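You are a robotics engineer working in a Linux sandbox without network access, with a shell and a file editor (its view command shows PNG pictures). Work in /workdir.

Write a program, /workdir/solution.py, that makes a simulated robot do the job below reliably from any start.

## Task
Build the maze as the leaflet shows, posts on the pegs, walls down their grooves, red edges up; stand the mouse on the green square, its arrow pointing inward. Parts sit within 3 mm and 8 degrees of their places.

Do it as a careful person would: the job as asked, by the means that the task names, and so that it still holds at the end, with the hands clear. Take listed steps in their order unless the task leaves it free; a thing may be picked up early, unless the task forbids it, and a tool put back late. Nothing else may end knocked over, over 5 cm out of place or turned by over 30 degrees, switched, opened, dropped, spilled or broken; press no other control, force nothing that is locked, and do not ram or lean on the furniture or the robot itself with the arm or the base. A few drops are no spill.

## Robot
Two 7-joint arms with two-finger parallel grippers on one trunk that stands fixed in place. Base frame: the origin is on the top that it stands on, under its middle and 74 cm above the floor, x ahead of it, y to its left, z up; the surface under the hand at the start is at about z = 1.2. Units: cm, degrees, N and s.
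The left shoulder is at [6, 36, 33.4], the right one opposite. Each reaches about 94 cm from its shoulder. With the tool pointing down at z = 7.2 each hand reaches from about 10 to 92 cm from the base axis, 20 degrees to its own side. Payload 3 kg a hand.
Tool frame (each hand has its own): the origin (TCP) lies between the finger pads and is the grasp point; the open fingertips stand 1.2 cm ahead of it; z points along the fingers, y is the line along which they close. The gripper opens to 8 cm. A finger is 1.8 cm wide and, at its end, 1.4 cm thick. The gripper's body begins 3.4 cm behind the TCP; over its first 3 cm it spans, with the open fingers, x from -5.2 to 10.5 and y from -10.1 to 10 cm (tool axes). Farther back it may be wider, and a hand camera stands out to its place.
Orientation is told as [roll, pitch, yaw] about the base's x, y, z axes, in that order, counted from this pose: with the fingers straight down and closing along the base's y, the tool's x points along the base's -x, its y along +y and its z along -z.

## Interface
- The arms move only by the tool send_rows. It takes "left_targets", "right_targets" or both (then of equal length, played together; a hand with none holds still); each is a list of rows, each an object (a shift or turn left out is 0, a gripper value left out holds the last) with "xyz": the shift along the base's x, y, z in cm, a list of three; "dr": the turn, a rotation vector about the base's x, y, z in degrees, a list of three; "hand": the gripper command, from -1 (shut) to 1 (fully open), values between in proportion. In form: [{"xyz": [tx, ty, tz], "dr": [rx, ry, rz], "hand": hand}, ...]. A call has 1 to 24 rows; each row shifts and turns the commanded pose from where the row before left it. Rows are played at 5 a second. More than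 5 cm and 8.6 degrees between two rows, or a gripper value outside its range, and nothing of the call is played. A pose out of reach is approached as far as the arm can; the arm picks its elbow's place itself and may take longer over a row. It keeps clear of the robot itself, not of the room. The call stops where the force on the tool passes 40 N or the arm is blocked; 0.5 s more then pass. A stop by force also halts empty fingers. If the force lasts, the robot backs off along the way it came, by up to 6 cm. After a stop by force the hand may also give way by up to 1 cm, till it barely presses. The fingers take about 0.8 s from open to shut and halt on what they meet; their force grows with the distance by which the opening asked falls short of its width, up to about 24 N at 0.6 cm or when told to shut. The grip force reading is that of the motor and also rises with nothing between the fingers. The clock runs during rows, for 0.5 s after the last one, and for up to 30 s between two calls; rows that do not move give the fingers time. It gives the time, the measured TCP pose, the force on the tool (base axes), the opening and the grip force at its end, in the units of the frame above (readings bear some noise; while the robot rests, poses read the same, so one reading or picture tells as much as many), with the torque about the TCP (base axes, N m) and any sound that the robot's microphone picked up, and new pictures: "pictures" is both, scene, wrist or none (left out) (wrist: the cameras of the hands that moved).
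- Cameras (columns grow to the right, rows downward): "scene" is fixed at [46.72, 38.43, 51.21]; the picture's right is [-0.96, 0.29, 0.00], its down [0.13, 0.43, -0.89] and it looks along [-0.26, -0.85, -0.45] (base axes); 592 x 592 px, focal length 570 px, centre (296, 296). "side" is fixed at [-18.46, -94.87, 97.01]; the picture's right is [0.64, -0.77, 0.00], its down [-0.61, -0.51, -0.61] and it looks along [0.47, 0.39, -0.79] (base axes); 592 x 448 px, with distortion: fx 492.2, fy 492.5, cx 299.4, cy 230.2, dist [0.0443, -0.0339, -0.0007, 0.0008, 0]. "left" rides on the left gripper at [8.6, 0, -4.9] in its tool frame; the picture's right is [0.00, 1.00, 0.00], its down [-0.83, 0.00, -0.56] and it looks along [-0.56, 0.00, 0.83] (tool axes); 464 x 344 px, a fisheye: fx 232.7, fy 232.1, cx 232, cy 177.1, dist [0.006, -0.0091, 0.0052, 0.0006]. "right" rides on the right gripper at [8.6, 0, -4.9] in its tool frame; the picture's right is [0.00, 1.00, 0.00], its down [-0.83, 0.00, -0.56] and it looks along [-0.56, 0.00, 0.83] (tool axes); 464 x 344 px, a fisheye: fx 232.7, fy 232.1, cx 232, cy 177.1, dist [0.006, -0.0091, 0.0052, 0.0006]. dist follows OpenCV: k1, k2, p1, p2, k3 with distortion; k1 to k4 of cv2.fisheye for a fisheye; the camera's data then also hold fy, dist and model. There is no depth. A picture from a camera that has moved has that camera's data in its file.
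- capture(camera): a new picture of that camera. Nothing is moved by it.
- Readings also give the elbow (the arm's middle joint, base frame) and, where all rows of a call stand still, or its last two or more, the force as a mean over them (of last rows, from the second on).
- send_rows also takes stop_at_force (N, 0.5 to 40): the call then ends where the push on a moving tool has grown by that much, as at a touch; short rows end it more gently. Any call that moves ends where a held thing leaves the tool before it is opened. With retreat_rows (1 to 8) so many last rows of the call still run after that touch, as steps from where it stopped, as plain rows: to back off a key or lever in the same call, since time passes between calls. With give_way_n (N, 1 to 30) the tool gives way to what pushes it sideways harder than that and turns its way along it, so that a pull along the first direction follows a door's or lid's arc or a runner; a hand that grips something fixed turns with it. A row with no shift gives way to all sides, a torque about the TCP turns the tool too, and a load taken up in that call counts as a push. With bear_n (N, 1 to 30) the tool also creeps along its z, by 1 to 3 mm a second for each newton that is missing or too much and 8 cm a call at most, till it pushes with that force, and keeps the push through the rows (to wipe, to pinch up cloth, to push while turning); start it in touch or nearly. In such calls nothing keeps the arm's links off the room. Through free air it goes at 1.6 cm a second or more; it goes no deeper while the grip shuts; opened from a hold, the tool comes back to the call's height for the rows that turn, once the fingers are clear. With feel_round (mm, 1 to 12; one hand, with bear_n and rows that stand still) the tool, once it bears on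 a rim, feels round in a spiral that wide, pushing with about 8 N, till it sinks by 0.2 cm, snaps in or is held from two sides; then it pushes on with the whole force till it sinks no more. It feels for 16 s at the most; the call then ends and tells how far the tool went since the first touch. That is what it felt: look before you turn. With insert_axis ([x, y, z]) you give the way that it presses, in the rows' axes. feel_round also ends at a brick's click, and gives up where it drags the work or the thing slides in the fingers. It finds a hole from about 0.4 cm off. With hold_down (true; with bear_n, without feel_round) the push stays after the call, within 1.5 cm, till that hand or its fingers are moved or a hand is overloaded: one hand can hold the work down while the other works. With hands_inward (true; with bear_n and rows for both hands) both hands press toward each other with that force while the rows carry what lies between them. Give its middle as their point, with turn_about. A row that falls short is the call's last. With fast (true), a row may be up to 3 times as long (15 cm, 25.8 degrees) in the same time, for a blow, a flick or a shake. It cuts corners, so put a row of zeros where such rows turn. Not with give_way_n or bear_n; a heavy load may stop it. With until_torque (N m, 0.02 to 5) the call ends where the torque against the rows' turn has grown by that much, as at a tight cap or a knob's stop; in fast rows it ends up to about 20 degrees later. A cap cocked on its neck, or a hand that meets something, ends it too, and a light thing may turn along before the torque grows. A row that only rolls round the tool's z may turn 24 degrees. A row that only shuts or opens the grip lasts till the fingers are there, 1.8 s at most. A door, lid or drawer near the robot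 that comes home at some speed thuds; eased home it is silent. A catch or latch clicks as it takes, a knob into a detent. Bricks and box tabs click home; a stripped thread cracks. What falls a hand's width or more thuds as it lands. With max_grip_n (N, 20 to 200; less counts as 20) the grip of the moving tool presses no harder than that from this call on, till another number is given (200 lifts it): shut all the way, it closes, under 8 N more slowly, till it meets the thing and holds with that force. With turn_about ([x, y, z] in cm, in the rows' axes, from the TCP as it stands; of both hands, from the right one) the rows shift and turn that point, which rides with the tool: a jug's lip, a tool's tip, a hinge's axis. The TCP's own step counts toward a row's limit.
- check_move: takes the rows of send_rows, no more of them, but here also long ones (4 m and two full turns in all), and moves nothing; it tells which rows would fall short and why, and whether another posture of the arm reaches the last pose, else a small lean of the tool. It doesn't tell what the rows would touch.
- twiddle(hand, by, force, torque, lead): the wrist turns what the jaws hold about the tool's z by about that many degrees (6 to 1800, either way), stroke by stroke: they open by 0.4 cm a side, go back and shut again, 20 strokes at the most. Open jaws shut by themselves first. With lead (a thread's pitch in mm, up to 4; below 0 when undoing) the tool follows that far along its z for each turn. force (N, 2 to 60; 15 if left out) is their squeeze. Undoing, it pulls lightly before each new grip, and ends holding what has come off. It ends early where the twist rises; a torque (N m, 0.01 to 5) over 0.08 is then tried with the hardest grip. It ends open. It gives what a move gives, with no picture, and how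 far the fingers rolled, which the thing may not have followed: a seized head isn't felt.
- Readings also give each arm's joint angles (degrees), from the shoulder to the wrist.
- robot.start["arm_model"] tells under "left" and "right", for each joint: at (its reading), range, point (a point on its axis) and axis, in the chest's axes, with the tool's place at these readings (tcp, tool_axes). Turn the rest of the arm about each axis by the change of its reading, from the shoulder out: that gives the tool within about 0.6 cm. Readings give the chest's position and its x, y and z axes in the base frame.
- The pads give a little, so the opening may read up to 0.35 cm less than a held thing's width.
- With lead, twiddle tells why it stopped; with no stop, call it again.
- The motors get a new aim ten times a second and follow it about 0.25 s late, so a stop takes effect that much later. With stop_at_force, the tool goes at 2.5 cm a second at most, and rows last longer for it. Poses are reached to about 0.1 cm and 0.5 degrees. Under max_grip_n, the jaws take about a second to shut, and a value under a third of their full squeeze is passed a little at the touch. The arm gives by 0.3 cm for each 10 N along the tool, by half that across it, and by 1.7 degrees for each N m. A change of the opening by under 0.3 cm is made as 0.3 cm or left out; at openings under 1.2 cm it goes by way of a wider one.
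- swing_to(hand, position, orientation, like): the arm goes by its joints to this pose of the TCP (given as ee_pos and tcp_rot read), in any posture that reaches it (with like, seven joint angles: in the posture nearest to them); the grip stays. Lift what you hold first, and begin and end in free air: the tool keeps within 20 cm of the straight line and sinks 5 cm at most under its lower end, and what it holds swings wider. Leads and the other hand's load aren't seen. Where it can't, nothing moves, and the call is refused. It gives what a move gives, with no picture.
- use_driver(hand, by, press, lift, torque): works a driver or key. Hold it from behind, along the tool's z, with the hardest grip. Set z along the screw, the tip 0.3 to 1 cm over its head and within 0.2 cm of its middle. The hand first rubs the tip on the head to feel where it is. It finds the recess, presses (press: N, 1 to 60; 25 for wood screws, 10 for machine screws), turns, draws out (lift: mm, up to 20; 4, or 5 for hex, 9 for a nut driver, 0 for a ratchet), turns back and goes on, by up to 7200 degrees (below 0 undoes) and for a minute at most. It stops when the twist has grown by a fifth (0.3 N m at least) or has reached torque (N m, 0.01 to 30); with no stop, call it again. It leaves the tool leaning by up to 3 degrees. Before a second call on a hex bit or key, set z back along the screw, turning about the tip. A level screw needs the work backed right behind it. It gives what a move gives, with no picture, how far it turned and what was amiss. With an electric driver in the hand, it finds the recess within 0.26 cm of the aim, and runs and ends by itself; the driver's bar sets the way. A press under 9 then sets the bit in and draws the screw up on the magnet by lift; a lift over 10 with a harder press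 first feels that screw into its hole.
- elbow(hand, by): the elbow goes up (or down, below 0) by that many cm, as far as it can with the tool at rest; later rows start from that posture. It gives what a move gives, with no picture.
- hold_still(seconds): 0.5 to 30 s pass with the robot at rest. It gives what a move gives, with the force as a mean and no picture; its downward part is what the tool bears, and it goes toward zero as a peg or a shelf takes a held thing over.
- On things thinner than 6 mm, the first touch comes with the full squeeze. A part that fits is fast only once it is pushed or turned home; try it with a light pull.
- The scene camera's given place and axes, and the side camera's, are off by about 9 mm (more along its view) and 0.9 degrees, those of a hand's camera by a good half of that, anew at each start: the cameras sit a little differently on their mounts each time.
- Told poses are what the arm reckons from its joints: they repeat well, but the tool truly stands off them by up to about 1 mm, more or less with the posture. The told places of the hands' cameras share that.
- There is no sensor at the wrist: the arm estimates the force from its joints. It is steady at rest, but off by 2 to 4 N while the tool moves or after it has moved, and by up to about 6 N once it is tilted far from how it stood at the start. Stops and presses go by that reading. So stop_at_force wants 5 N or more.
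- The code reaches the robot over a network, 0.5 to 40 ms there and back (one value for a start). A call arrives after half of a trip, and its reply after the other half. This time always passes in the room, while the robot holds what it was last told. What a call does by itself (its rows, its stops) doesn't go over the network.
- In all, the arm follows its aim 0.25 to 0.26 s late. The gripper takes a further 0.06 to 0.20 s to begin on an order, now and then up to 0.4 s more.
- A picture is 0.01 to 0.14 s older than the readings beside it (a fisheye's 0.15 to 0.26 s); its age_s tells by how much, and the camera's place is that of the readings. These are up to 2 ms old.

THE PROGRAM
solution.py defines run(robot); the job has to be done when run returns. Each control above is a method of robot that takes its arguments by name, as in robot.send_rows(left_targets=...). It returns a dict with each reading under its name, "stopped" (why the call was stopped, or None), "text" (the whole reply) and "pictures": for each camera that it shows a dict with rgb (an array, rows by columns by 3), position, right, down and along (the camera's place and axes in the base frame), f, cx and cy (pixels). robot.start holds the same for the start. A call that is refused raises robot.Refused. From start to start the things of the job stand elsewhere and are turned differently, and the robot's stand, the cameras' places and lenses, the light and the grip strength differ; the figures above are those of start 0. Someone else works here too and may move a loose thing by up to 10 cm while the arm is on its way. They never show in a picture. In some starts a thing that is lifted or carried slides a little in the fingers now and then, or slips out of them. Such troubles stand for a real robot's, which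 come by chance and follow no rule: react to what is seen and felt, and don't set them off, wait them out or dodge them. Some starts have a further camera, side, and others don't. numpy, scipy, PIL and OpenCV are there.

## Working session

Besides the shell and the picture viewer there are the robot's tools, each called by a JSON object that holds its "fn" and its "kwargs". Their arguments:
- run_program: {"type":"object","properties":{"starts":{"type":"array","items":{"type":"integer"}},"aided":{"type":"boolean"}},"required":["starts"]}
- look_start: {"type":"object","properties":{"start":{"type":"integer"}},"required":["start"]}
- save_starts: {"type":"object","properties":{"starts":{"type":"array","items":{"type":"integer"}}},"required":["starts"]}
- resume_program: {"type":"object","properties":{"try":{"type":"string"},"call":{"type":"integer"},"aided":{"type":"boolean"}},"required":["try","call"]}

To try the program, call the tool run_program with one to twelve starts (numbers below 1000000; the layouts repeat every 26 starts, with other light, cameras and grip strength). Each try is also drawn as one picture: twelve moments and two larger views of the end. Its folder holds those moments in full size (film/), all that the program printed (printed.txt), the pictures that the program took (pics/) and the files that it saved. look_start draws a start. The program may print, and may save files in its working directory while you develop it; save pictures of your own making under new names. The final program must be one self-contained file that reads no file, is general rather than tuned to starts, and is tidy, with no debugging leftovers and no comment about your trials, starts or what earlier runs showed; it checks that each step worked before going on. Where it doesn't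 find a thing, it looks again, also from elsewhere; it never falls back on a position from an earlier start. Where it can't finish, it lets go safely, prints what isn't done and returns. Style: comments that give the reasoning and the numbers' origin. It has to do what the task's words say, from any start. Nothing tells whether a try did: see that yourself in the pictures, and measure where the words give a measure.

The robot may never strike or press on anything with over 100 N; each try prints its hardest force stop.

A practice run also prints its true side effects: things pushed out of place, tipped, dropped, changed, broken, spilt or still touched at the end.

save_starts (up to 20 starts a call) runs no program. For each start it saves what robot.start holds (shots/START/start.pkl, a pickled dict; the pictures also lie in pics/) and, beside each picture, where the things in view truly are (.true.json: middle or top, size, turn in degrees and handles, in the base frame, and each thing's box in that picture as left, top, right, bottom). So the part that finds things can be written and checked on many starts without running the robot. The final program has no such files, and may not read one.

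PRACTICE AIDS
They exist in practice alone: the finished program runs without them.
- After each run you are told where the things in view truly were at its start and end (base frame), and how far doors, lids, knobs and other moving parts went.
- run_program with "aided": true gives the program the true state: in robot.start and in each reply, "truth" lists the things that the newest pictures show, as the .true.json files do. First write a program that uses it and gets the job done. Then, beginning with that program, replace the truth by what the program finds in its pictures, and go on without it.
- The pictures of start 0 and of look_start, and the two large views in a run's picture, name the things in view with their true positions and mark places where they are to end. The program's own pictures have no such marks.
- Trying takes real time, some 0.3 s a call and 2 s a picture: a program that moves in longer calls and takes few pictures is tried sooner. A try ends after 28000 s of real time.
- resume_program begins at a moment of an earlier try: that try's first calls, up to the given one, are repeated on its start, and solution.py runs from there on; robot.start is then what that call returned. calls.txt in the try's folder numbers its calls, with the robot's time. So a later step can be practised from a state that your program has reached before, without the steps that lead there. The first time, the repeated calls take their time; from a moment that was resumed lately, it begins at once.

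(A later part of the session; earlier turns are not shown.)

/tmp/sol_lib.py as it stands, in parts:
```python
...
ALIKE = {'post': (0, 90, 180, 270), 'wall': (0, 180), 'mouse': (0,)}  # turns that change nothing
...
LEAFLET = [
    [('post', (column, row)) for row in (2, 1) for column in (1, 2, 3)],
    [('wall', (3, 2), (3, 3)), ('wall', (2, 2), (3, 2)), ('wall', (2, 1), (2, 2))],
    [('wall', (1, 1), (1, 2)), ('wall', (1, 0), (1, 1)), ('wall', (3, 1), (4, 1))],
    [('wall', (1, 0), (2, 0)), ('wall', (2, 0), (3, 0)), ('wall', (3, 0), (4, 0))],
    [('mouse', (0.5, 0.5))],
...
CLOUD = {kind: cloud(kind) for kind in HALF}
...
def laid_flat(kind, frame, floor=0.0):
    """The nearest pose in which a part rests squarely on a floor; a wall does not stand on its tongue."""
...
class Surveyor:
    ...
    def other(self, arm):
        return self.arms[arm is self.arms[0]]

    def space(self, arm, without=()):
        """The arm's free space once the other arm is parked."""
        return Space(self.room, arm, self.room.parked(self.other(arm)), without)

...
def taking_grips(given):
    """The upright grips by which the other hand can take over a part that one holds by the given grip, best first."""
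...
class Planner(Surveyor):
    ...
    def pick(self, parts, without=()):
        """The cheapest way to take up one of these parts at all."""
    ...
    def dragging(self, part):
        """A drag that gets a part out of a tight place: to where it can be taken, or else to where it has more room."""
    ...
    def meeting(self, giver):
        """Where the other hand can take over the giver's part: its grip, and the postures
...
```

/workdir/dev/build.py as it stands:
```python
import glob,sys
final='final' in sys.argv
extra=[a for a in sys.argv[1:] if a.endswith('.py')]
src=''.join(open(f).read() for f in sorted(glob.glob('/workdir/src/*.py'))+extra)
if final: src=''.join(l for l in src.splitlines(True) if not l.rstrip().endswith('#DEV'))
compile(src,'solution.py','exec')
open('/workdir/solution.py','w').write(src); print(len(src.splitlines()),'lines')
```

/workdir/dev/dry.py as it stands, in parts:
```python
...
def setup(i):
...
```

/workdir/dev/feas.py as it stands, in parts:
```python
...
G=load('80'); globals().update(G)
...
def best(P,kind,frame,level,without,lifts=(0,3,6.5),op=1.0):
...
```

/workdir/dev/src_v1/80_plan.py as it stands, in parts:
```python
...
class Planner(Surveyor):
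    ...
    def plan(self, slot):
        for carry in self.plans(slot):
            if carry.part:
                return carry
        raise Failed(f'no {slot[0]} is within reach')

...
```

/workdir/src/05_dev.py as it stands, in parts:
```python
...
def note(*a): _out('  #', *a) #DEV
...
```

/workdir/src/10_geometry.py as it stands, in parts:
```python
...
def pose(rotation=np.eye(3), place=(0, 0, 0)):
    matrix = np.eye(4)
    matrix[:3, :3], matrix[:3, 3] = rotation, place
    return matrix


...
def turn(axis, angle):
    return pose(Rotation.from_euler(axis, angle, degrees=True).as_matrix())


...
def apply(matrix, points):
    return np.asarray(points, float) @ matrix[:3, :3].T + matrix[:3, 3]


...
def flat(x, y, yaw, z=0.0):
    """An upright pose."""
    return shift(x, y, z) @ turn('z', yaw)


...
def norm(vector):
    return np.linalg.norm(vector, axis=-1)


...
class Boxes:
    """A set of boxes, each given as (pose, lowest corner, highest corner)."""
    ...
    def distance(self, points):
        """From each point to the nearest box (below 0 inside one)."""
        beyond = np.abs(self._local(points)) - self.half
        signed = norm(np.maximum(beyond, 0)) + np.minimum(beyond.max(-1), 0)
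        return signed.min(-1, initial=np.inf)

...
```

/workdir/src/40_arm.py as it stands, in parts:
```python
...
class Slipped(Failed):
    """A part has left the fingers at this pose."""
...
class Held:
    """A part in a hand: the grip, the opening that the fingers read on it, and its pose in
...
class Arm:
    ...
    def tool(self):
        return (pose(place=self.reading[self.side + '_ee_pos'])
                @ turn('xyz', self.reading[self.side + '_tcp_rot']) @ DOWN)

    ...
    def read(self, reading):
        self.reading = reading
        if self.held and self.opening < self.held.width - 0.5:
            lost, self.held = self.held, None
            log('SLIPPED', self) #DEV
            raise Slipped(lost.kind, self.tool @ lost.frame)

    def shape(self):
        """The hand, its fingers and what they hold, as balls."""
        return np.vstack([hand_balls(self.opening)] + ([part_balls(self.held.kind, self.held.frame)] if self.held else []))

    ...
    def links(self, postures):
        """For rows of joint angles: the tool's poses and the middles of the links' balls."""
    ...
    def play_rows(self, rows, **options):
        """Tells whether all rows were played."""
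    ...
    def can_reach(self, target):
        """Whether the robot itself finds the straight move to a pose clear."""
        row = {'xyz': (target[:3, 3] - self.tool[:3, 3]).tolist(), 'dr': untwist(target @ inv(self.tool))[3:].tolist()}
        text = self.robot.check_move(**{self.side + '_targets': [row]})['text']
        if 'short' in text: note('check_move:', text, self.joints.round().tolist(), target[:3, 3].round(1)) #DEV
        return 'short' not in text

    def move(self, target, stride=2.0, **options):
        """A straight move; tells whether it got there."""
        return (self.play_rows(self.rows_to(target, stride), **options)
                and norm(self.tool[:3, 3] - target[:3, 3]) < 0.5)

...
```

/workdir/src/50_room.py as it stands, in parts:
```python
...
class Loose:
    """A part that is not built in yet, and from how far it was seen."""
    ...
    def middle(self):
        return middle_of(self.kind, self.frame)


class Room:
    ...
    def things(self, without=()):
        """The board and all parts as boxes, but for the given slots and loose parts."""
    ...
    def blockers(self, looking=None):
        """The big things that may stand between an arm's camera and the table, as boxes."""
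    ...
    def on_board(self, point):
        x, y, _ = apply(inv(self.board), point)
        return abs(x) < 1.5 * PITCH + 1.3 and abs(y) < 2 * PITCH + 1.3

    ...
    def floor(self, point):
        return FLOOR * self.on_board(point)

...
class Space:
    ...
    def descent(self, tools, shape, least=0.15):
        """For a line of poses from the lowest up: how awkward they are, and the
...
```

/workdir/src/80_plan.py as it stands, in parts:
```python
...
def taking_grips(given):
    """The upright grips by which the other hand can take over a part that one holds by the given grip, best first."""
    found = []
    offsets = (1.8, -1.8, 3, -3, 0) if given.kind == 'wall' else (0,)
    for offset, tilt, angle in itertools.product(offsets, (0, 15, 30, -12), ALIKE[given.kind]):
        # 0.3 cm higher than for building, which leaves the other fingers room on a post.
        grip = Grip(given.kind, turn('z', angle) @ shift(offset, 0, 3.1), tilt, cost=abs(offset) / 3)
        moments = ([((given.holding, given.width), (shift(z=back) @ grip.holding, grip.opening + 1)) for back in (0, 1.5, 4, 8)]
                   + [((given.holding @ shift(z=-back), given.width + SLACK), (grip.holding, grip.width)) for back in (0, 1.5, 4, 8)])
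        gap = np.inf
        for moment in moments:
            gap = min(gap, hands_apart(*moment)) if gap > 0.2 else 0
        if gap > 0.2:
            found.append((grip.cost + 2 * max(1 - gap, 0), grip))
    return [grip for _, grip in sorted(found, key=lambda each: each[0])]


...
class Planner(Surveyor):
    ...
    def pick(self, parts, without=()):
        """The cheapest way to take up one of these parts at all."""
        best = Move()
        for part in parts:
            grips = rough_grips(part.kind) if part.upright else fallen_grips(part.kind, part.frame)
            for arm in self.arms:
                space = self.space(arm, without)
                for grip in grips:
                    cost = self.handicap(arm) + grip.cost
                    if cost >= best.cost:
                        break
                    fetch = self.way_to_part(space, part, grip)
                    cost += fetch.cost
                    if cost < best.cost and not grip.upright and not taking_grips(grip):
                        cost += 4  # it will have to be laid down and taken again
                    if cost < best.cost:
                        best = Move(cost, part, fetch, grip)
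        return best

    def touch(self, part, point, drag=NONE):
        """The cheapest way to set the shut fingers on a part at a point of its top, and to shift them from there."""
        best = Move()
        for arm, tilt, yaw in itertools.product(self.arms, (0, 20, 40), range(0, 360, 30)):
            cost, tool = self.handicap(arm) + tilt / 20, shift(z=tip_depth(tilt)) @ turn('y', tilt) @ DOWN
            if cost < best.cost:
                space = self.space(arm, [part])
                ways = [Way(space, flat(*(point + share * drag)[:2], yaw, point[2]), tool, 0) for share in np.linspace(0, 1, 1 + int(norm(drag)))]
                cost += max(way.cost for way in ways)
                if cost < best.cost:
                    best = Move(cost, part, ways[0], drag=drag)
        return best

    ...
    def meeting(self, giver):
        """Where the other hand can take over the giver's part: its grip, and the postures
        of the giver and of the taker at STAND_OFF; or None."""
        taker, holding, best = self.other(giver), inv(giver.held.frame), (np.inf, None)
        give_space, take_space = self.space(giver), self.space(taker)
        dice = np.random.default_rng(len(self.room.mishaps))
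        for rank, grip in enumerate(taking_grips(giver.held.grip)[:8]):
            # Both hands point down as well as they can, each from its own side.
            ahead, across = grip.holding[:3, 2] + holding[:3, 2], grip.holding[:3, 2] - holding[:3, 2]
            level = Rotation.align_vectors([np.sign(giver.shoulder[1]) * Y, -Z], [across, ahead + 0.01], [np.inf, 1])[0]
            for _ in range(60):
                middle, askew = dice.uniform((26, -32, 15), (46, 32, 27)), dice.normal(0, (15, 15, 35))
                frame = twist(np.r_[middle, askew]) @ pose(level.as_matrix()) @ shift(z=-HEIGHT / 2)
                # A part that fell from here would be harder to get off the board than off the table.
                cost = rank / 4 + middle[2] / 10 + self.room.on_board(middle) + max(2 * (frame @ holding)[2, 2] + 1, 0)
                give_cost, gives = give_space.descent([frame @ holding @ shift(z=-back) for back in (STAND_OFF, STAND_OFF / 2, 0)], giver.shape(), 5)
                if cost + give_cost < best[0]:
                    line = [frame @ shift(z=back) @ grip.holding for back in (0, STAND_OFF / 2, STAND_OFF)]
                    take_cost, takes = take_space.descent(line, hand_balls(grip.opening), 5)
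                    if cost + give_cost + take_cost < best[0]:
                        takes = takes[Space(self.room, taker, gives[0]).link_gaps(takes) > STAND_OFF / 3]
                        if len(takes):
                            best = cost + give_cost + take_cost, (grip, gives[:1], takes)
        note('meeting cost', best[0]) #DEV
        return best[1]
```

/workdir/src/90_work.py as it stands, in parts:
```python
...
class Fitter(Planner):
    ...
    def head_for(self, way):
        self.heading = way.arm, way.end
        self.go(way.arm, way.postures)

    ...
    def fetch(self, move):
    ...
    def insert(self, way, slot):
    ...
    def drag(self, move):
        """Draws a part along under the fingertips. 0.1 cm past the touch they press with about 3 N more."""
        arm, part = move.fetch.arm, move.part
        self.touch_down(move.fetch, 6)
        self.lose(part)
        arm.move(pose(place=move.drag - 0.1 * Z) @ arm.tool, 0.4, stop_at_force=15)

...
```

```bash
s=s.replace("def blockers(self, looking):","def blockers(self, looking=None):").replace("if looking.held:","if looking and looking.held:")
open('/workdir/src/50_room.py','w').write(s)
s=open('/workdir/src/80_plan.py').read()
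s=s.replace("self.room.blockers(self.arms[0])[:-1]","self.room.blockers()").replace("room.blockers(self.arms[0])","room.blockers()")
open('/workdir/src/80_plan.py','w').write(s)
E
cat > dev/dry.py <<'E'
import sys; sys.path.insert(0,'dev')
from feas import *
LEAF={}
try: LEAF=eval(open('dev/leaf.txt').read())
except Exception: pass
def setup(i):
    P=world(i); room=P.room
    last=[P.arms[0]]; P.last=last; P.handicap=lambda arm: 0.3*(arm is not last[0])
    for arm in P.arms: arm.reading=dict(arm.reading); arm.reading[arm.side+'_joint angles']=list(room.parked(arm))
    if i in LEAF: room.leaflet=room.board@flat(*LEAF[i])
    else:
        ys=[(inv(room.board)@p.frame)[1,3] for p in room.loose if (inv(room.board)@p.frame)[0,3]>17]
        room.leaflet=room.board@shift(18,min([0]+[y-25 for y in ys if y>0])+max([0]+[y+25 for y in ys if y<0]))
    return P
if __name__=='__main__':
  for i in map(int,sys.argv[1:]):
    P=setup(i); room=P.room; t0=time.time(); n=0
    try:
      for step in LEAFLET:
        for slot in P.order(step):
            for k in range(5):
                c=next((m for m in P.moves(slot) if m.part),None)
                if c is None: raise Failed('none')
                n+=1; arm=P.last[0]=c.fetch.arm
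                room.loose.remove(c.part); to=None
                if not c.bring:
                    arm.held=Held(c.grip,c.grip.width); to=P.staging(arm,np.eye(4),slot); arm.held=None
                    room.loose.append(Loose(c.part.kind,to.frame))
                if c.cost>5.5 or not c.bring or slot[0]=="mouse" and c.cost>1.6: print(i,slot,arm.side,c.part.kind,c.part.frame[:2,3].round(1),c.grip.name,'%.1f'%c.cost,'direct short %.1f'%c.bring.short if c.bring else 'relay %s'%to.frame[:2,3].round(),flush=True)
                if c.bring: room.built.append(slot); break
            else: raise Failed('loop')
    except Failed as e: print(i,slot,'FAILED',e,[(p.kind,p.frame[:2,3].round(1)) for p in room.loose if p.kind==slot[0]])
    print(i,'carries',n,'cpu %.0f'%(time.time()-t0),flush=True)
E
export OMP_NUM_THREADS=1; (timeout 560 python dev/dry.py 0 1 2 3 4 5 6 7 8 9 10 11 12 > /tmp/d1.txt 2>&1 & timeout 560 python dev/dry.py 13 14 15 16 17 18 19 20 21 22 23 24 25 > /tmp/d2.txt 2>&1; wait); cat /tmp/d1.txt /tmp/d2.txt
```

```text
0 ('wall', (2, 0), (3, 0)) right wall [  6.1 -19. ] ([3.0, 0.0, 2.8], [0.0, 1.0, 0.0], 24, 0, 0) 6.5 direct short 0.8
0 ('wall', (3, 0), (4, 0)) left wall [ 17.5 -24.5] ([0.0, 0.0, 2.8], [0.0, 1.0, 0.0], -22, 4, 42) 3.9 relay [44. -1.]
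0 ('mouse', (0.5, 0.5)) right mouse [  7.3 -73.3] ([0.0, 0.0, 1.5], [-1.0, 0.0, 0.0], -10, 0, 0) 5.8 direct short 0.0
0 carries 17 cpu 46
1 ('wall', (1, 0), (2, 0)) right wall [26.  -7.1] ([3.9, 0.0, 3.0], [0.0, 1.0, 0.0], 60, 0, 0) 7.2 direct short 2.0
1 ('mouse', (0.5, 0.5)) right mouse [ 40.2 -87.8] ([-1.5, 0.0, 2.2], [1.0, -0.0, 0.0], -10, 0, 0) 2.5 direct short 0.0
1 carries 16 cpu 27
2 ('post', (1, 2)) right post [10.6 -3.2] ([0.0, 0.0, 2.9], [0.0, 1.0, 0.0], 48, 0, 0) 2.7 relay [ 44. -77.]
2 ('wall', (2, 0), (3, 0)) right wall [ 17.3 -31.3] ([3.0, 0.0, 3.0], [0.0, 1.0, 0.0], 60, 0, 0) 4.1 relay [32. 15.]
2 ('wall', (2, 0), (3, 0)) right wall [32.4 15.4] ([3.9, 0.0, 3.0], [0.0, 1.0, 0.0], 60, 0, 0) 6.7 direct short 2.0
2 ('wall', (1, 0), (2, 0)) right wall [ 13. -48.] ([0.0, 0.0, 2.8], [0.0, 1.0, 0.0], -22, 0, -36) 5.9 relay [44. 19.]
2 ('mouse', (0.5, 0.5)) right mouse [ 10.6 -61.8] ([-1.5, 0.0, 2.1], [1.0, -0.0, 0.0], 0, 0, 0) 3.3 direct short 0.0
2 carries 19 cpu 62
3 ('wall', (1, 0), (2, 0)) right wall [64.6 -8.7] ([0.0, 0.0, 2.8], [0.0, 1.0, 0.0], 0, 0, 0) 0.8 relay [40.  9.]
3 ('wall', (1, 0), (2, 0)) right wall [40.4  9.4] ([3.9, 0.0, 3.0], [0.0, 1.0, 0.0], 60, 0, 0) 6.9 direct short 2.0
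3 ('wall', (2, 0), (3, 0)) left wall [ 17.2 -20.8] ([0.0, 0.0, 2.8], [0.0, 1.0, 0.0], -10, 0, 0) 0.9 relay [44.  9.]
3 ('wall', (3, 0), (4, 0)) right wall [ 57.9 -17.7] ([0.0, 0.0, 2.8], [0.0, 1.0, 0.0], 24, 0, 54) 4.4 relay [44.  9.]
3 ('mouse', (0.5, 0.5)) right mouse [ 21.3 -66.8] ([-1.5, 0.0, 2.2], [-1.0, 0.0, 0.0], -10, 0, 0) 2.6 direct short 0.0
3 carries 19 cpu 59
4 ('wall', (3, 0), (4, 0)) right wall [ 26.6 -50.5] ([3.9, 0.0, 3.0], [0.0, 1.0, 0.0], 60, 0, 0) 6.6 direct short 2.0
4 ('mouse', (0.5, 0.5)) right mouse [ 57.9 -44.4] ([-1.5, 0.0, 2.3], [-1.0, 0.0, 0.0], 12, 0, 0) 1.6 direct short 0.0
4 carries 16 cpu 32
5 ('wall', (2, 0), (3, 0)) right wall [ 17.8 -46.8] ([3.9, 0.0, 3.0], [0.0, 1.0, 0.0], 60, 0, 0) 8.0 direct short 2.0
5 ('wall', (3, 0), (4, 0)) right wall [ 26.4 -56.2] ([3.0, 0.0, 2.8], [0.0, 1.0, 0.0], 12, 0, 0) 6.1 direct short 0.8
5 ('wall', (1, 0), (2, 0)) left wall [ 12.1 -23.7] ([-1.8, 0.0, 2.8], [0.0, 1.0, 0.0], -26, 0, -45) 4.5 relay [44. 19.]
5 carries 17 cpu 37
6 ('post', (2, 2)) left post [ 9.6 24.1] ([0.0, 0.0, 3.0], [0.0, 1.0, 0.0], 60, 0, 15) 4.6 relay [36. 49.]
6 carries 17 cpu 37
7 ('wall', (2, 0), (3, 0)) right wall [ 16.1 -67.8] ([0.0, 0.0, 2.8], [0.0, 1.0, 0.0], 0, 0, 0) 0.6 relay [44. 19.]
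7 ('wall', (2, 0), (3, 0)) right wall [44.4 19.4] ([3.9, 0.0, 3.0], [0.0, 1.0, 0.0], 60, 0, 0) 6.7 direct short 2.0
7 carries 17 cpu 26
8 ('wall', (1, 0), (2, 0)) right wall [ 16.7 -62.3] ([3.9, 0.0, 3.0], [0.0, 1.0, 0.0], 60, 0, 0) 7.9 direct short 2.0
8 ('wall', (2, 0), (3, 0)) right wall [ 17.4 -47.5] ([0.0, 0.0, 2.8], [0.0, 1.0, 0.0], -10, 7, -4) 3.7 relay [36.  9.]
8 ('mouse', (0.5, 0.5)) right mouse [ 60.8 -69.4] ([-1.5, 0.0, 2.2], [1.0, -0.0, 0.0], -10, 0, 0) 2.7 direct short 0.0
8 carries 17 cpu 32
9 ('wall', (2, 0), (3, 0)) left wall [64.4 28.3] ([0.0, 0.0, 2.8], [0.0, 1.0, 0.0], -22, 18, -3) 3.0 relay [44. 49.]
9 carries 17 cpu 35
10 ('mouse', (0.5, 0.5)) right mouse [ 33.  -82.5] ([0.0, 0.0, 1.5], [1.0, -0.0, 0.0], -10, 0, 0) 5.7 direct short 0.0
10 carries 16 cpu 26
11 ('post', (2, 2)) right post [ 16.9 -30.7] ([0.0, 0.0, 3.0], [0.0, 1.0, 0.0], 60, 0, 4) 3.7 relay [ 28. -39.]
11 ('wall', (2, 0), (3, 0)) right wall [16.6 28.5] ([-1.8, 0.0, 2.8], [0.0, 1.0, 0.0], -22, 0, 26) 3.9 relay [36. 37.]
11 carries 18 cpu 56
12 ('wall', (2, 0), (3, 0)) right wall [ 58.5 -54.1] ([3.9, 0.0, 3.0], [0.0, 1.0, 0.0], 60, 0, 0) 6.9 direct short 2.0
12 ('wall', (3, 0), (4, 0)) right wall [12.7  1.2] ([3.0, 0.0, 2.8], [0.0, 1.0, 0.0], 36, 0, 0) 6.2 direct short 1.4
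12 carries 16 cpu 28
13 ('post', (1, 2)) right post [8.8 7.2] ([0.0, 0.0, 2.8], [0.0, 1.0, 0.0], -26, 0, 9) 2.4 relay [20. 21.]
13 ('wall', (3, 0), (4, 0)) right wall [10.6 14.1] ([3.9, 0.0, 3.0], [0.0, 1.0, 0.0], 60, 0, 0) 6.5 direct short 2.0
13 ('wall', (1, 0), (2, 0)) right wall [  9.  -50.5] ([3.6, 0.0, 2.9], [0.0, 1.0, 0.0], 48, 0, 0) 5.8 direct short 2.0
13 carries 17 cpu 41
14 ('post', (3, 2)) right post [ 11.  -25.2] ([0.0, 0.0, 3.0], [0.0, 1.0, 0.0], 60, 0, -26) 5.0 relay [ 36. -87.]
14 ('wall', (1, 0), (2, 0)) right wall [ 17.3 -74.9] ([3.9, 0.0, 3.0], [0.0, 1.0, 0.0], 60, 0, 0) 7.2 direct short 2.0
14 ('mouse', (0.5, 0.5)) right mouse [ 15.8 -59.7] ([-1.5, 0.0, 2.2], [-1.0, 0.0, 0.0], -10, 0, 0) 4.0 direct short 0.0
14 carries 17 cpu 31
15 ('wall', (2, 0), (3, 0)) right wall [ 58.  -57.3] ([3.9, 0.0, 3.0], [0.0, 1.0, 0.0], 60, 0, 0) 7.0 direct short 2.0
15 carries 16 cpu 26
16 ('post', (2, 2)) left post [12.3 -3.7] ([0.0, 0.0, 2.8], [0.0, 1.0, 0.0], -22, 0, -7) 2.4 relay [32. 37.]
16 ('wall', (1, 0), (2, 0)) right wall [ 21.5 -29.4] ([3.0, 0.0, 2.8], [0.0, 1.0, 0.0], 36, 0, 0) 6.8 direct short 1.4
16 ('wall', (2, 0), (3, 0)) left wall [16.8 35. ] ([4.4, 0.0, 3.0], [0.0, 1.0, 0.0], 60, 0, -43) 7.4 relay [44. 49.]
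16 carries 18 cpu 69
17 ('post', (1, 2)) right post [11.9 -3.4] ([0.0, 0.0, 2.9], [0.0, 1.0, 0.0], 48, 0, 0) 2.4 relay [32. 21.]
17 ('wall', (3, 0), (4, 0)) right wall [15.9 27.1] ([3.9, 0.0, 3.0], [0.0, 1.0, 0.0], 60, 0, 0) 6.5 direct short 2.0
17 ('wall', (1, 0), (2, 0)) left wall [31.7  3.1] ([4.4, 0.0, 2.8], [0.0, 1.0, 0.0], 0, 0, 18) 3.2 relay [44. 29.]
17 ('mouse', (0.5, 0.5)) right mouse [ 19.1 -60.2] ([-1.5, 0.0, 2.4], [-1.0, 0.0, 0.0], 24, 0, 0) 1.6 direct short 0.0
17 carries 18 cpu 46
18 ('wall', (3, 0), (4, 0)) right wall [  4.9 -20.5] ([3.6, 0.0, 2.9], [0.0, 1.0, 0.0], 48, 0, 0) 5.8 direct short 2.0
18 ('mouse', (0.5, 0.5)) right mouse [ 26.2 -76.9] ([0.0, 0.0, 1.5], [-1.0, 0.0, 0.0], -10, 0, 0) 5.8 direct short 0.0
18 carries 16 cpu 28
19 ('wall', (2, 0), (3, 0)) left wall [ 18.8 -31.9] ([0.0, 0.0, 2.8], [0.0, 1.0, 0.0], -26, 0, -17) 3.8 relay [32. 15.]
19 ('wall', (2, 0), (3, 0)) right wall [32.4 15.4] ([3.9, 0.0, 3.0], [0.0, 1.0, 0.0], 60, 0, 0) 7.0 direct short 2.0
19 ('wall', (3, 0), (4, 0)) right wall [51.3 -1.1] ([3.0, 0.0, 2.8], [0.0, 1.0, 0.0], 36, 0, 0) 5.8 direct short 1.4
19 ('wall', (1, 0), (2, 0)) right wall [4.  6.9] ([3.6, 0.0, 2.9], [0.0, 1.0, 0.0], 48, 0, 0) 6.0 direct short 2.0
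19 ('mouse', (0.5, 0.5)) right mouse [ 12.5 -59.1] ([-1.5, 0.0, 2.3], [-1.0, 0.0, 0.0], 12, 0, 0) 2.7 direct short 0.0
19 carries 17 cpu 29
20 ('wall', (1, 0), (2, 0)) right wall [ 56.  -66.7] ([3.9, 0.0, 3.0], [0.0, 1.0, 0.0], 60, 0, 0) 7.2 direct short 2.0
20 ('mouse', (0.5, 0.5)) right mouse [ 12.4 -74.3] ([-1.5, 0.0, 2.2], [-1.0, 0.0, 0.0], -10, 0, 0) 2.6 direct short 0.0
20 carries 16 cpu 21
21 ('mouse', (0.5, 0.5)) right mouse [  7.9 -73.1] ([0.0, 0.0, 1.5], [1.0, -0.0, 0.0], 12, 0, 0) 5.8 direct short 0.0
21 carries 16 cpu 26
22 ('post', (1, 2)) right post [58.7 -3.9] ([0.0, 0.0, 2.8], [0.0, 1.0, 0.0], 24, 0, 19) 3.0 relay [ 20. -77.]
22 ('wall', (2, 0), (3, 0)) right wall [ 17.3 -51.5] ([3.9, 0.0, 3.0], [0.0, 1.0, 0.0], 60, 0, 0) 6.8 direct short 2.0
22 ('wall', (3, 0), (4, 0)) right wall [16.7 -1.5] ([3.9, 0.0, 3.0], [0.0, 1.0, 0.0], 60, 0, 0) 7.3 direct short 2.0
22 ('wall', (1, 0), (2, 0)) right wall [  2.9 -51.8] ([0.0, 0.0, 2.9], [0.0, 1.0, 0.0], 48, 0, 49) 5.1 relay [44. 19.]
22 carries 18 cpu 51
23 ('post', (2, 2)) left post [10.3 -4.7] ([0.0, 0.0, 2.9], [0.0, 1.0, 0.0], 48, 0, -2) 2.7 relay [44. 49.]
23 ('wall', (2, 0), (3, 0)) right wall [ 8.4 21. ] ([0.0, 0.0, 2.8], [0.0, 1.0, 0.0], -22, 0, 50) 3.8 relay [ 44. -47.]
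23 ('mouse', (0.5, 0.5)) left mouse [ 11.4 -18.6] ([-1.5, 0.0, 2.2], [1.0, -0.0, 0.0], -10, 0, 0) 3.5 direct short 0.0
23 carries 18 cpu 46
24 ('wall', (1, 0), (2, 0)) right wall [ 11. -61.] ([3.9, 0.0, 3.0], [0.0, 1.0, 0.0], 60, 0, 0) 7.2 direct short 2.0
24 ('wall', (2, 0), (3, 0)) right wall [ 23.3 -61.3] ([3.9, 0.0, 3.0], [0.0, 1.0, 0.0], 60, 0, 0) 6.1 direct short 2.0
24 ('wall', (3, 0), (4, 0)) right wall [ 65.2 -11.7] ([-4.4, 0.0, 2.8], [0.0, 1.0, 0.0], 0, 0, -30) 4.1 relay [36.  9.]
24 ('mouse', (0.5, 0.5)) right mouse [ 52.4 -83.7] ([-1.5, 0.0, 2.2], [1.0, -0.0, 0.0], -10, 0, 0) 2.5 direct short 0.0
24 carries 17 cpu 45
25 ('wall', (3, 0), (4, 0)) right wall [ 18.3 -25.9] ([3.6, 0.0, 2.9], [0.0, 1.0, 0.0], 48, 0, 0) 8.9 direct short 2.0
25 carries 16 cpu 35
```

```bash
cd /workdir && cat > dev/t19.py <<'E'
import sys; sys.path.insert(0,'dev')
from dry import *
G['note']=lambda *a:None
rng=np.random.default_rng(int(sys.argv[1]))
ALL=[s for st in LEAFLET for s in st]
for n in range(int(sys.argv[2])):
    i=rng.integers(26); P=setup(i); room=P.room
    k=rng.integers(15); room.built=ALL[:k]; slot=ALL[k]; kind=slot[0]
    for s in ALL[:k+1]:
        c=[p for p in room.loose if p.kind==s[0]]
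        if c: room.loose.remove(c[rng.integers(len(c))])
    B=Boxes(room.things()[1:]+room.blockers())
    while True:
        p=apply(room.board,(rng.uniform(-24,15),rng.uniform(-32,32),0))
        f=laid_flat(kind,flat(p[0],p[1],rng.uniform(0,360))@turn('x',90),room.floor(p))
        pts=apply(f,CLOUD[kind][::3])
        if B.distance(pts).min()>0 and len({room.on_board(q) for q in pts[::20]})==1: break
    part=Loose(kind,f); room.loose.append(part); t=time.time()
    m=P.pick([part]); out=f'{i} k{k} {kind} board={room.on_board(part.middle)} {part.middle.round()} '
    if m.part:
        arm=m.fetch.arm; out+=f'{arm.side} {m.grip.name} {m.cost:.1f} takers {len(taking_grips(m.grip))} t{time.time()-t:.0f} '; t=time.time()
        room.loose.remove(part); arm.held=Held(m.grip,m.grip.width)
        r=P.meeting(arm)
        if r:
            T=arm.links(r[1])[0][0]; T2=P.other(arm).links(r[2][:1])[0][0]
            out+=f'meet {r[0].name} at {T[:3,3].round()} tilts {np.degrees(np.arccos(-T[2,2])):.0f} {np.degrees(np.arccos(-T2[2,2])):.0f} t{time.time()-t:.0f}'
        else: out+='NO MEETING'
    else:
        t1=time.time(); m=P.dragging(part); out+=f'NO PICK t{t1-t:.0f}; drag {m.drag.round(1) if m.part else None} {m.cost:.1f} t{time.time()-t1:.0f}'
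    print(out,flush=True)
E
export OMP_NUM_THREADS=1; (timeout 500 python dev/t19.py 1 22 > /tmp/d1.txt 2>&1 & timeout 500 python dev/t19.py 2 22 > /tmp/d2.txt 2>&1; wait); cat /tmp/d1.txt /tmp/d2.txt | sed 's/\.0\b//g; s/, /,/g'
```

```text
12 k7 wall board=False [ 32. -59.   0.] right ([-0,1.1,1.8],[0,0,1],-16,0,0) 4.7 takers 1 t2 meet ([-3,0,3.1],[-0,-1,0],30,0,0) at [40. -8. 17.] tilts 57 41 t2
8 k12 wall board=False [ 19. -54.   0.] NO PICK t1; drag [-3.  0.  0.] 3.9 t42
10 k0 post board=True [ 42. -46.   2.] right ([0,0.6,1.8],[1,0,0],0,0,0) 6.8 takers 0 t16 NO MEETING
18 k2 post board=False [ 15. -41.   1.] NO PICK t3; drag None inf t11
13 k5 post board=True [ 34. -23.   2.] left ([0,0.6,0.4],[1,0,0],0,0,0) 3.8 takers 5 t4 meet ([0,0,3.1],[-1,0,0],0,0,0) at [42.  5. 18.] tilts 44 53 t7
11 k9 wall board=False [14. 23.  0.] right ([0,1.1,1.8],[0,0,1],-16,0,0) 5 takers 1 t1 meet ([-3,0,3.1],[-0,-1,0],30,0,0) at [42. 27. 19.] tilts 30 69 t2
13 k12 wall board=False [45. 10.  0.] right ([0,1.1,1.8],[0,0,1],-16,0,0) 4.7 takers 1 t1 meet ([-3,0,3.1],[-0,-1,0],30,0,0) at [43.  3. 19.] tilts 57 47 t2
21 k0 post board=True [ 46. -52.   2.] right ([0,0.8,0.4],[1,0,0],20,0,0) 4.9 takers 2 t7 meet ([0,0,3.1],[-1,0,0],-12,0,0) at [ 36. -17.  16.] tilts 57 29 t3
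23 k0 post board=True [ 36. -15.   2.] right ([-0,0.6,1.8],[0,0,1],0,0,0) 6.8 takers 0 t6 NO MEETING
17 k13 wall board=True [ 27. -16.   2.] right ([2.3,1.1,1.8],[0,0,1],-16,0,0) 5.3 takers 6 t2 meet ([-3,0,3.1],[0,1,0],-12,0,0) at [41.  2. 20.] tilts 55 45 t11
19 k14 wall board=False [ 29. -54.   0.] right ([-0,1.1,1.8],[0,0,1],20,0,0) 5.1 takers 1 t3 meet ([3,0,3.1],[0,1,0],15,0,0) at [42.  3. 19.] tilts 55 46 t2
3 k6 wall board=True [ 41. -34.   2.] right ([0,0.9,1.8],[0,0,1],0,0,0) 8.4 takers 0 t2 NO MEETING
14 k14 wall board=False [ 33. -63.   0.] right ([3.4,1.1,1.8],[0,0,1],0,0,0) 5.7 takers 1 t1 meet ([-3,0,3.1],[-0,-1,0],30,0,0) at [ 37. -10.  16.] tilts 53 37 t2
12 k6 wall board=True [ 27. -34.   2.] left ([0,1.1,1.8],[0,0,-1],-16,0,0) 5.1 takers 1 t2 meet ([3,0,3.1],[0,1,0],30,0,0) at [40. -6. 17.] tilts 41 57 t2
0 k0 post board=False [ 22. -25.   1.] left ([0,1.6,1.8],[0,0,-1],-16,0,0) 9.5 takers 0 t3 NO MEETING
12 k3 post board=False [ 43. -57.   1.] right ([0,0.6,0.4],[1,0,0],0,0,0) 3.6 takers 5 t2 meet ([0,0,3.1],[-1,0,0],0,0,0) at [40. -8. 16.] tilts 53 37 t8
9 k6 wall board=False [ 22. -28.   0.] left ([2.3,1.1,1.8],[0,0,1],-16,0,0) 5.6 takers 6 t2 meet ([-3,0,3.1],[0,1,0],-12,0,0) at [36. 28. 22.] tilts 55 46 t10
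5 k5 post board=True [ 40. -25.   2.] right ([0,0.6,0.4],[1,0,0],0,0,0) 3.7 takers 5 t3 meet ([0,0,3.1],[-1,0,0],0,0,0) at [40. -8. 16.] tilts 53 37 t8
0 k14 wall board=False [ 30. -21.   0.] left ([3.4,1.1,1.8],[0,0,1],0,0,0) 5.8 takers 1 t2 meet ([-3,0,3.1],[-0,-1,0],30,0,0) at [49. -8. 17.] tilts 41 49 t2
1 k3 post board=False [ 50. -70.   1.] right ([0,0.6,0.4],[1,0,0],0,0,0) 4.1 takers 5 t3 meet ([0,0,3.1],[-1,0,0],0,0,0) at [40. -8. 16.] tilts 53 37 t8
21 k9 wall board=False [ 22. -74.   0.] right ([-0,1.1,1.8],[0,0,1],-16,0,0) 4.7 takers 1 t2 meet ([-3,0,3.1],[-0,-1,0],30,0,0) at [ 44. -18.  17.] tilts 50 48 t2
14 k9 wall board=False [ 46. -68.   0.] right ([0,1.1,1.8],[0,0,-1],-16,0,0) 4.7 takers 1 t1 meet ([3,0,3.1],[0,1,0],30,0,0) at [ 43. -18.  17.] tilts 50 48 t2
21 k3 post board=False [ 22. -77.   1.] right ([0,0.6,0.4],[1,0,0],0,0,0) 3.6 takers 5 t2 meet ([0,0,3.1],[-1,0,0],0,0,0) at [40. -8. 16.] tilts 53 37 t6
5 k9 wall board=False [25.  0.  0.] right ([-2.3,1.1,1.8],[0,0,1],0,0,0) 9.3 takers 0 t1 NO MEETING
10 k8 wall board=True [ 27. -46.   2.] right ([-0,1.1,1.8],[0,0,1],-16,0,0) 7.1 takers 1 t2 meet ([-3,0,3.1],[-0,-1,0],30,0,0) at [ 44. -18.  17.] tilts 50 48 t2
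22 k7 wall board=True [ 27. -28.   2.] left ([3.4,0.9,1.8],[0,0,1],0,0,0) 5.3 takers 1 t2 meet ([-3,0,3.1],[-0,-1,0],30,0,0) at [49.  6. 18.] tilts 54 37 t2
6 k1 post board=True [39. -3.  2.] right ([0,0.6,0.4],[1,0,0],0,0,0) 3.6 takers 5 t3 meet ([0,0,3.1],[-1,0,0],0,0,0) at [41. 26. 18.] tilts 26 65 t7
8 k12 wall board=False [ 15. -70.   0.] right ([-0,1.1,1.8],[0,0,1],-16,0,0) 4.7 takers 1 t2 meet ([-3,0,3.1],[-0,-1,0],30,0,0) at [ 44. -18.  17.] tilts 50 48 t2
9 k1 post board=True [36.  0.  2.] right ([0,0.6,0.4],[1,0,0],0,0,0) 3.6 takers 5 t4 meet ([0,0,3.1],[-1,0,0],0,0,0) at [41. 26. 18.] tilts 26 65 t8
14 k3 post board=False [ 13. -53.   1.] right ([0,1.4,0.8],[1,0,0],20,0,0) 7.4 takers 1 t6 meet ([0,0,3.1],[1,-0,0],30,0,0) at [ 46. -11.  16.] tilts 54 46 t2
6 k11 wall board=False [16. -4.  0.] left ([-0,1.3,1.8],[0,0,-1],-16,0,0) 5.4 takers 1 t2 meet ([3,0,3.1],[0,1,0],30,0,0) at [34. 27. 22.] tilts 57 48 t2
1 k11 wall board=False [ 52. -67.   0.] right ([-0,1.1,1.8],[0,0,-1],-16,0,0) 4.7 takers 1 t2 meet ([3,0,3.1],[0,1,0],30,0,0) at [ 43. -18.  17.] tilts 50 48 t2
25 k8 wall board=False [37.  6.  0.] right ([-0,1.3,1.8],[0,0,1],20,0,0) 5.3 takers 1 t2 meet ([3,0,3.1],[0,1,0],15,0,0) at [45. 30. 22.] tilts 53 44 t2
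6 k11 wall board=False [27. 33.  0.] right ([0,1.1,1.8],[0,0,-1],-16,0,0) 5.2 takers 1 t2 meet ([3,0,3.1],[0,1,0],30,0,0) at [33. 26. 16.] tilts 56 42 t2
16 k0 post board=False [14. 28.  1.] NO PICK t3; drag None inf t12
3 k10 wall board=False [ 16. -10.   0.] left ([0,1.1,1.8],[0,0,1],-16,0,0) 5 takers 1 t3 meet ([-3,0,3.1],[-0,-1,0],30,0,0) at [46. -9. 18.] tilts 45 53 t1
16 k3 post board=True [34. 10.  2.] right ([0,0.6,0.4],[1,0,0],0,0,0) 3.6 takers 5 t2 meet ([0,0,3.1],[-1,0,0],0,0,0) at [41. 26. 18.] tilts 26 65 t7
7 k13 wall board=False [ 19. -57.   0.] right ([-0,1.1,1.8],[0,0,-1],20,0,0) 5.3 takers 1 t3 meet ([-3,0,3.1],[-0,-1,0],15,0,0) at [46.  5. 20.] tilts 39 57 t2
19 k6 wall board=False [ 20. -56.   0.] right ([0,1.2,1.8],[0,0,-1],36,0,0) 5.4 takers 1 t3 meet ([-3,0,3.1],[0,1,0],-12,0,0) at [46.  5. 20.] tilts 40 57 t2
18 k9 wall board=True [ 45. -41.   2.] right ([-0,1.1,1.8],[0,0,-1],20,0,0) 5.1 takers 1 t1 meet ([-3,0,3.1],[-0,-1,0],15,0,0) at [40. -8. 17.] tilts 56 39 t1
6 k14 wall board=False [35. 31.  1.] right ([-0,1.1,1.8],[0,0,-1],-16,0,0) 4.9 takers 1 t1 meet ([3,0,3.1],[0,1,0],30,0,0) at [33. 26. 16.] tilts 56 42 t1
24 k12 wall board=False [ 28. -66.   0.] right ([-0,1.1,1.8],[0,0,-1],-16,0,0) 4.7 takers 1 t1 meet ([3,0,3.1],[0,1,0],30,0,0) at [ 43. -18.  17.] tilts 50 48 t2
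4 k7 wall board=False [20. 11.  0.] right ([0,1.1,1.8],[0,0,-1],-16,0,0) 4.7 takers 1 t2 meet ([3,0,3.1],[0,1,0],30,0,0) at [33. 26. 16.] tilts 56 42 t2
21 k2 post board=False [ 18. -62.   1.] right ([0,1.4,0.8],[1,0,0],20,0,0) 5.9 takers 1 t6 meet ([0,0,3.1],[1,-0,0],30,0,0) at [ 46. -11.  16.] tilts 54 46 t2
```

```bash
cd /workdir && python - <<'E'
s=open('src/80_plan.py').read()
s=s.replace("itertools.product(self.arms, (0, 20, 40), range(0, 360, 30))","itertools.product(self.arms, (0, 20, 40, 50, 60), range(0, 360, 30))")
s=s.replace("(0, 15, 30, -12), ALIKE[given.kind])","(0, 15, 30, -12, -24), ALIKE[given.kind])")
s=s.replace('''that one holds by the given grip, best first."""''','''that one holds by the given grip, as (cost, grip)."""''')
s=s.replace("    return [grip for _, grip in sorted(found, key=lambda each: each[0])]","    return sorted(found, key=lambda each: each[0])")
s=s.replace("found.append((grip.cost + 2 * max(1 - gap, 0), grip))","found.append((grip.cost / 2 + 3 * max(0.9 - gap, 0), grip))")
s=s.replace('''                    if cost < best.cost and not grip.upright and not taking_grips(grip):
                        cost += 4  # it will have to be laid down and taken again
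''','''                    if cost < best.cost and not grip.upright:
                        # What the other hand cannot take over will have to be laid down and taken again.
                        cost += min((each for each, _ in taking_grips(grip)), default=6)
''')
s=s.replace("for rank, grip in enumerate(taking_grips(giver.held.grip)[:8]):","for grip_cost, grip in taking_grips(giver.held.grip)[:6]:")
s=s.replace("cost = rank / 4 + middle","cost = grip_cost + middle")
open('src/80_plan.py','w').write(s)
E
cat > dev/x7.py <<'E'


_CARRY=[0]; _insert=Fitter.insert
def _dropping(self, way, slot):
    _CARRY[0]+=1; arm=way.arm
    seed=int(abs(self.room.board[1,3])*1000)
    dice=np.random.default_rng(seed+_CARRY[0]); plan=np.random.default_rng(seed)
    if _CARRY[0] in (plan.integers(1,7), plan.integers(8,12), plan.integers(13,18)):
        share=dice.uniform(0.3,1.0); goal=min(way.postures,key=lambda g:norm(g-arm.joints))
        a=arm.tool[:3,3].copy(); self.head_for(way); b=arm.tool[:3,3]
        off=(a-b)*(1-share)*[1,1,0]; off*=min(1,16/norm(off)); off[:2]+=dice.normal(0,1.5,2)
        t=pose(place=off)@arm.tool
        if self.space(arm).descent([arm.tool,t],arm.shape(),0.5)[0]<np.inf and arm.can_reach(t): arm.move(t,4)
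        held,arm.held=arm.held,None
        note('DEV DROP',held.kind,arm.tool[:3,3].round(1))
        arm.play_rows([{'xyz':[1.5*np.cos(seed+_CARRY[0]),1.5*np.sin(seed+_CARRY[0]),0.3],'hand':0.0 if held.kind!='mouse' else 1.0}]*3)
        raise Slipped(held.kind,arm.tool@held.frame)
    return _insert(self,way,slot)
Fitter.insert=_dropping
E
export OMP_NUM_THREADS=1; sed -i 's/r\[0\].name/r[0].name/' dev/t19.py; timeout 300 python dev/t19.py 1 7 | sed 's/\.0\b//g; s/, /,/g'; python dev/build.py dev/x7.py
```

```text
12 k7 wall board=False [ 32. -59.   0.] right ([2.3,1.1,1.8],[0,0,1],-16,0,0) 6 takers 8 t7 meet ([-1.8,0,3.1],[0,1,0],-24,0,0) at [41.  2. 19.] tilts 56 46 t11
8 k12 wall board=False [ 19. -54.   0.] NO PICK t2; drag [-3.  0.  0.] 4.4 t52
10 k0 post board=True [ 42. -46.   2.] right ([0,0.6,1.8],[1,0,0],0,0,0) 8.8 takers 0 t17 NO MEETING
18 k2 post board=False [ 15. -41.   1.] NO PICK t3; drag None inf t16
13 k5 post board=True [ 34. -23.   2.] left ([0,0.6,0.4],[1,0,0],0,0,0) 4.9 takers 6 t7 meet ([0,0,3.1],[-1,0,0],0,0,0) at [42.  5. 18.] tilts 44 53 t8
11 k9 wall board=False [14. 23.  0.] right ([3.4,0.9,1.8],[0,0,1],0,0,0) 6.2 takers 2 t2 meet ([-3,0,3.1],[-0,-1,0],30,0,0) at [39. 28. 19.] tilts 26 65 t3
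13 k12 wall board=False [45. 10.  0.] right ([2.3,1.1,1.8],[0,0,1],-16,0,0) 5.9 takers 8 t5 meet ([-3,0,3.1],[0,1,0],-12,0,0) at [33. 12. 20.] tilts 55 56 t10
2128 lines
```

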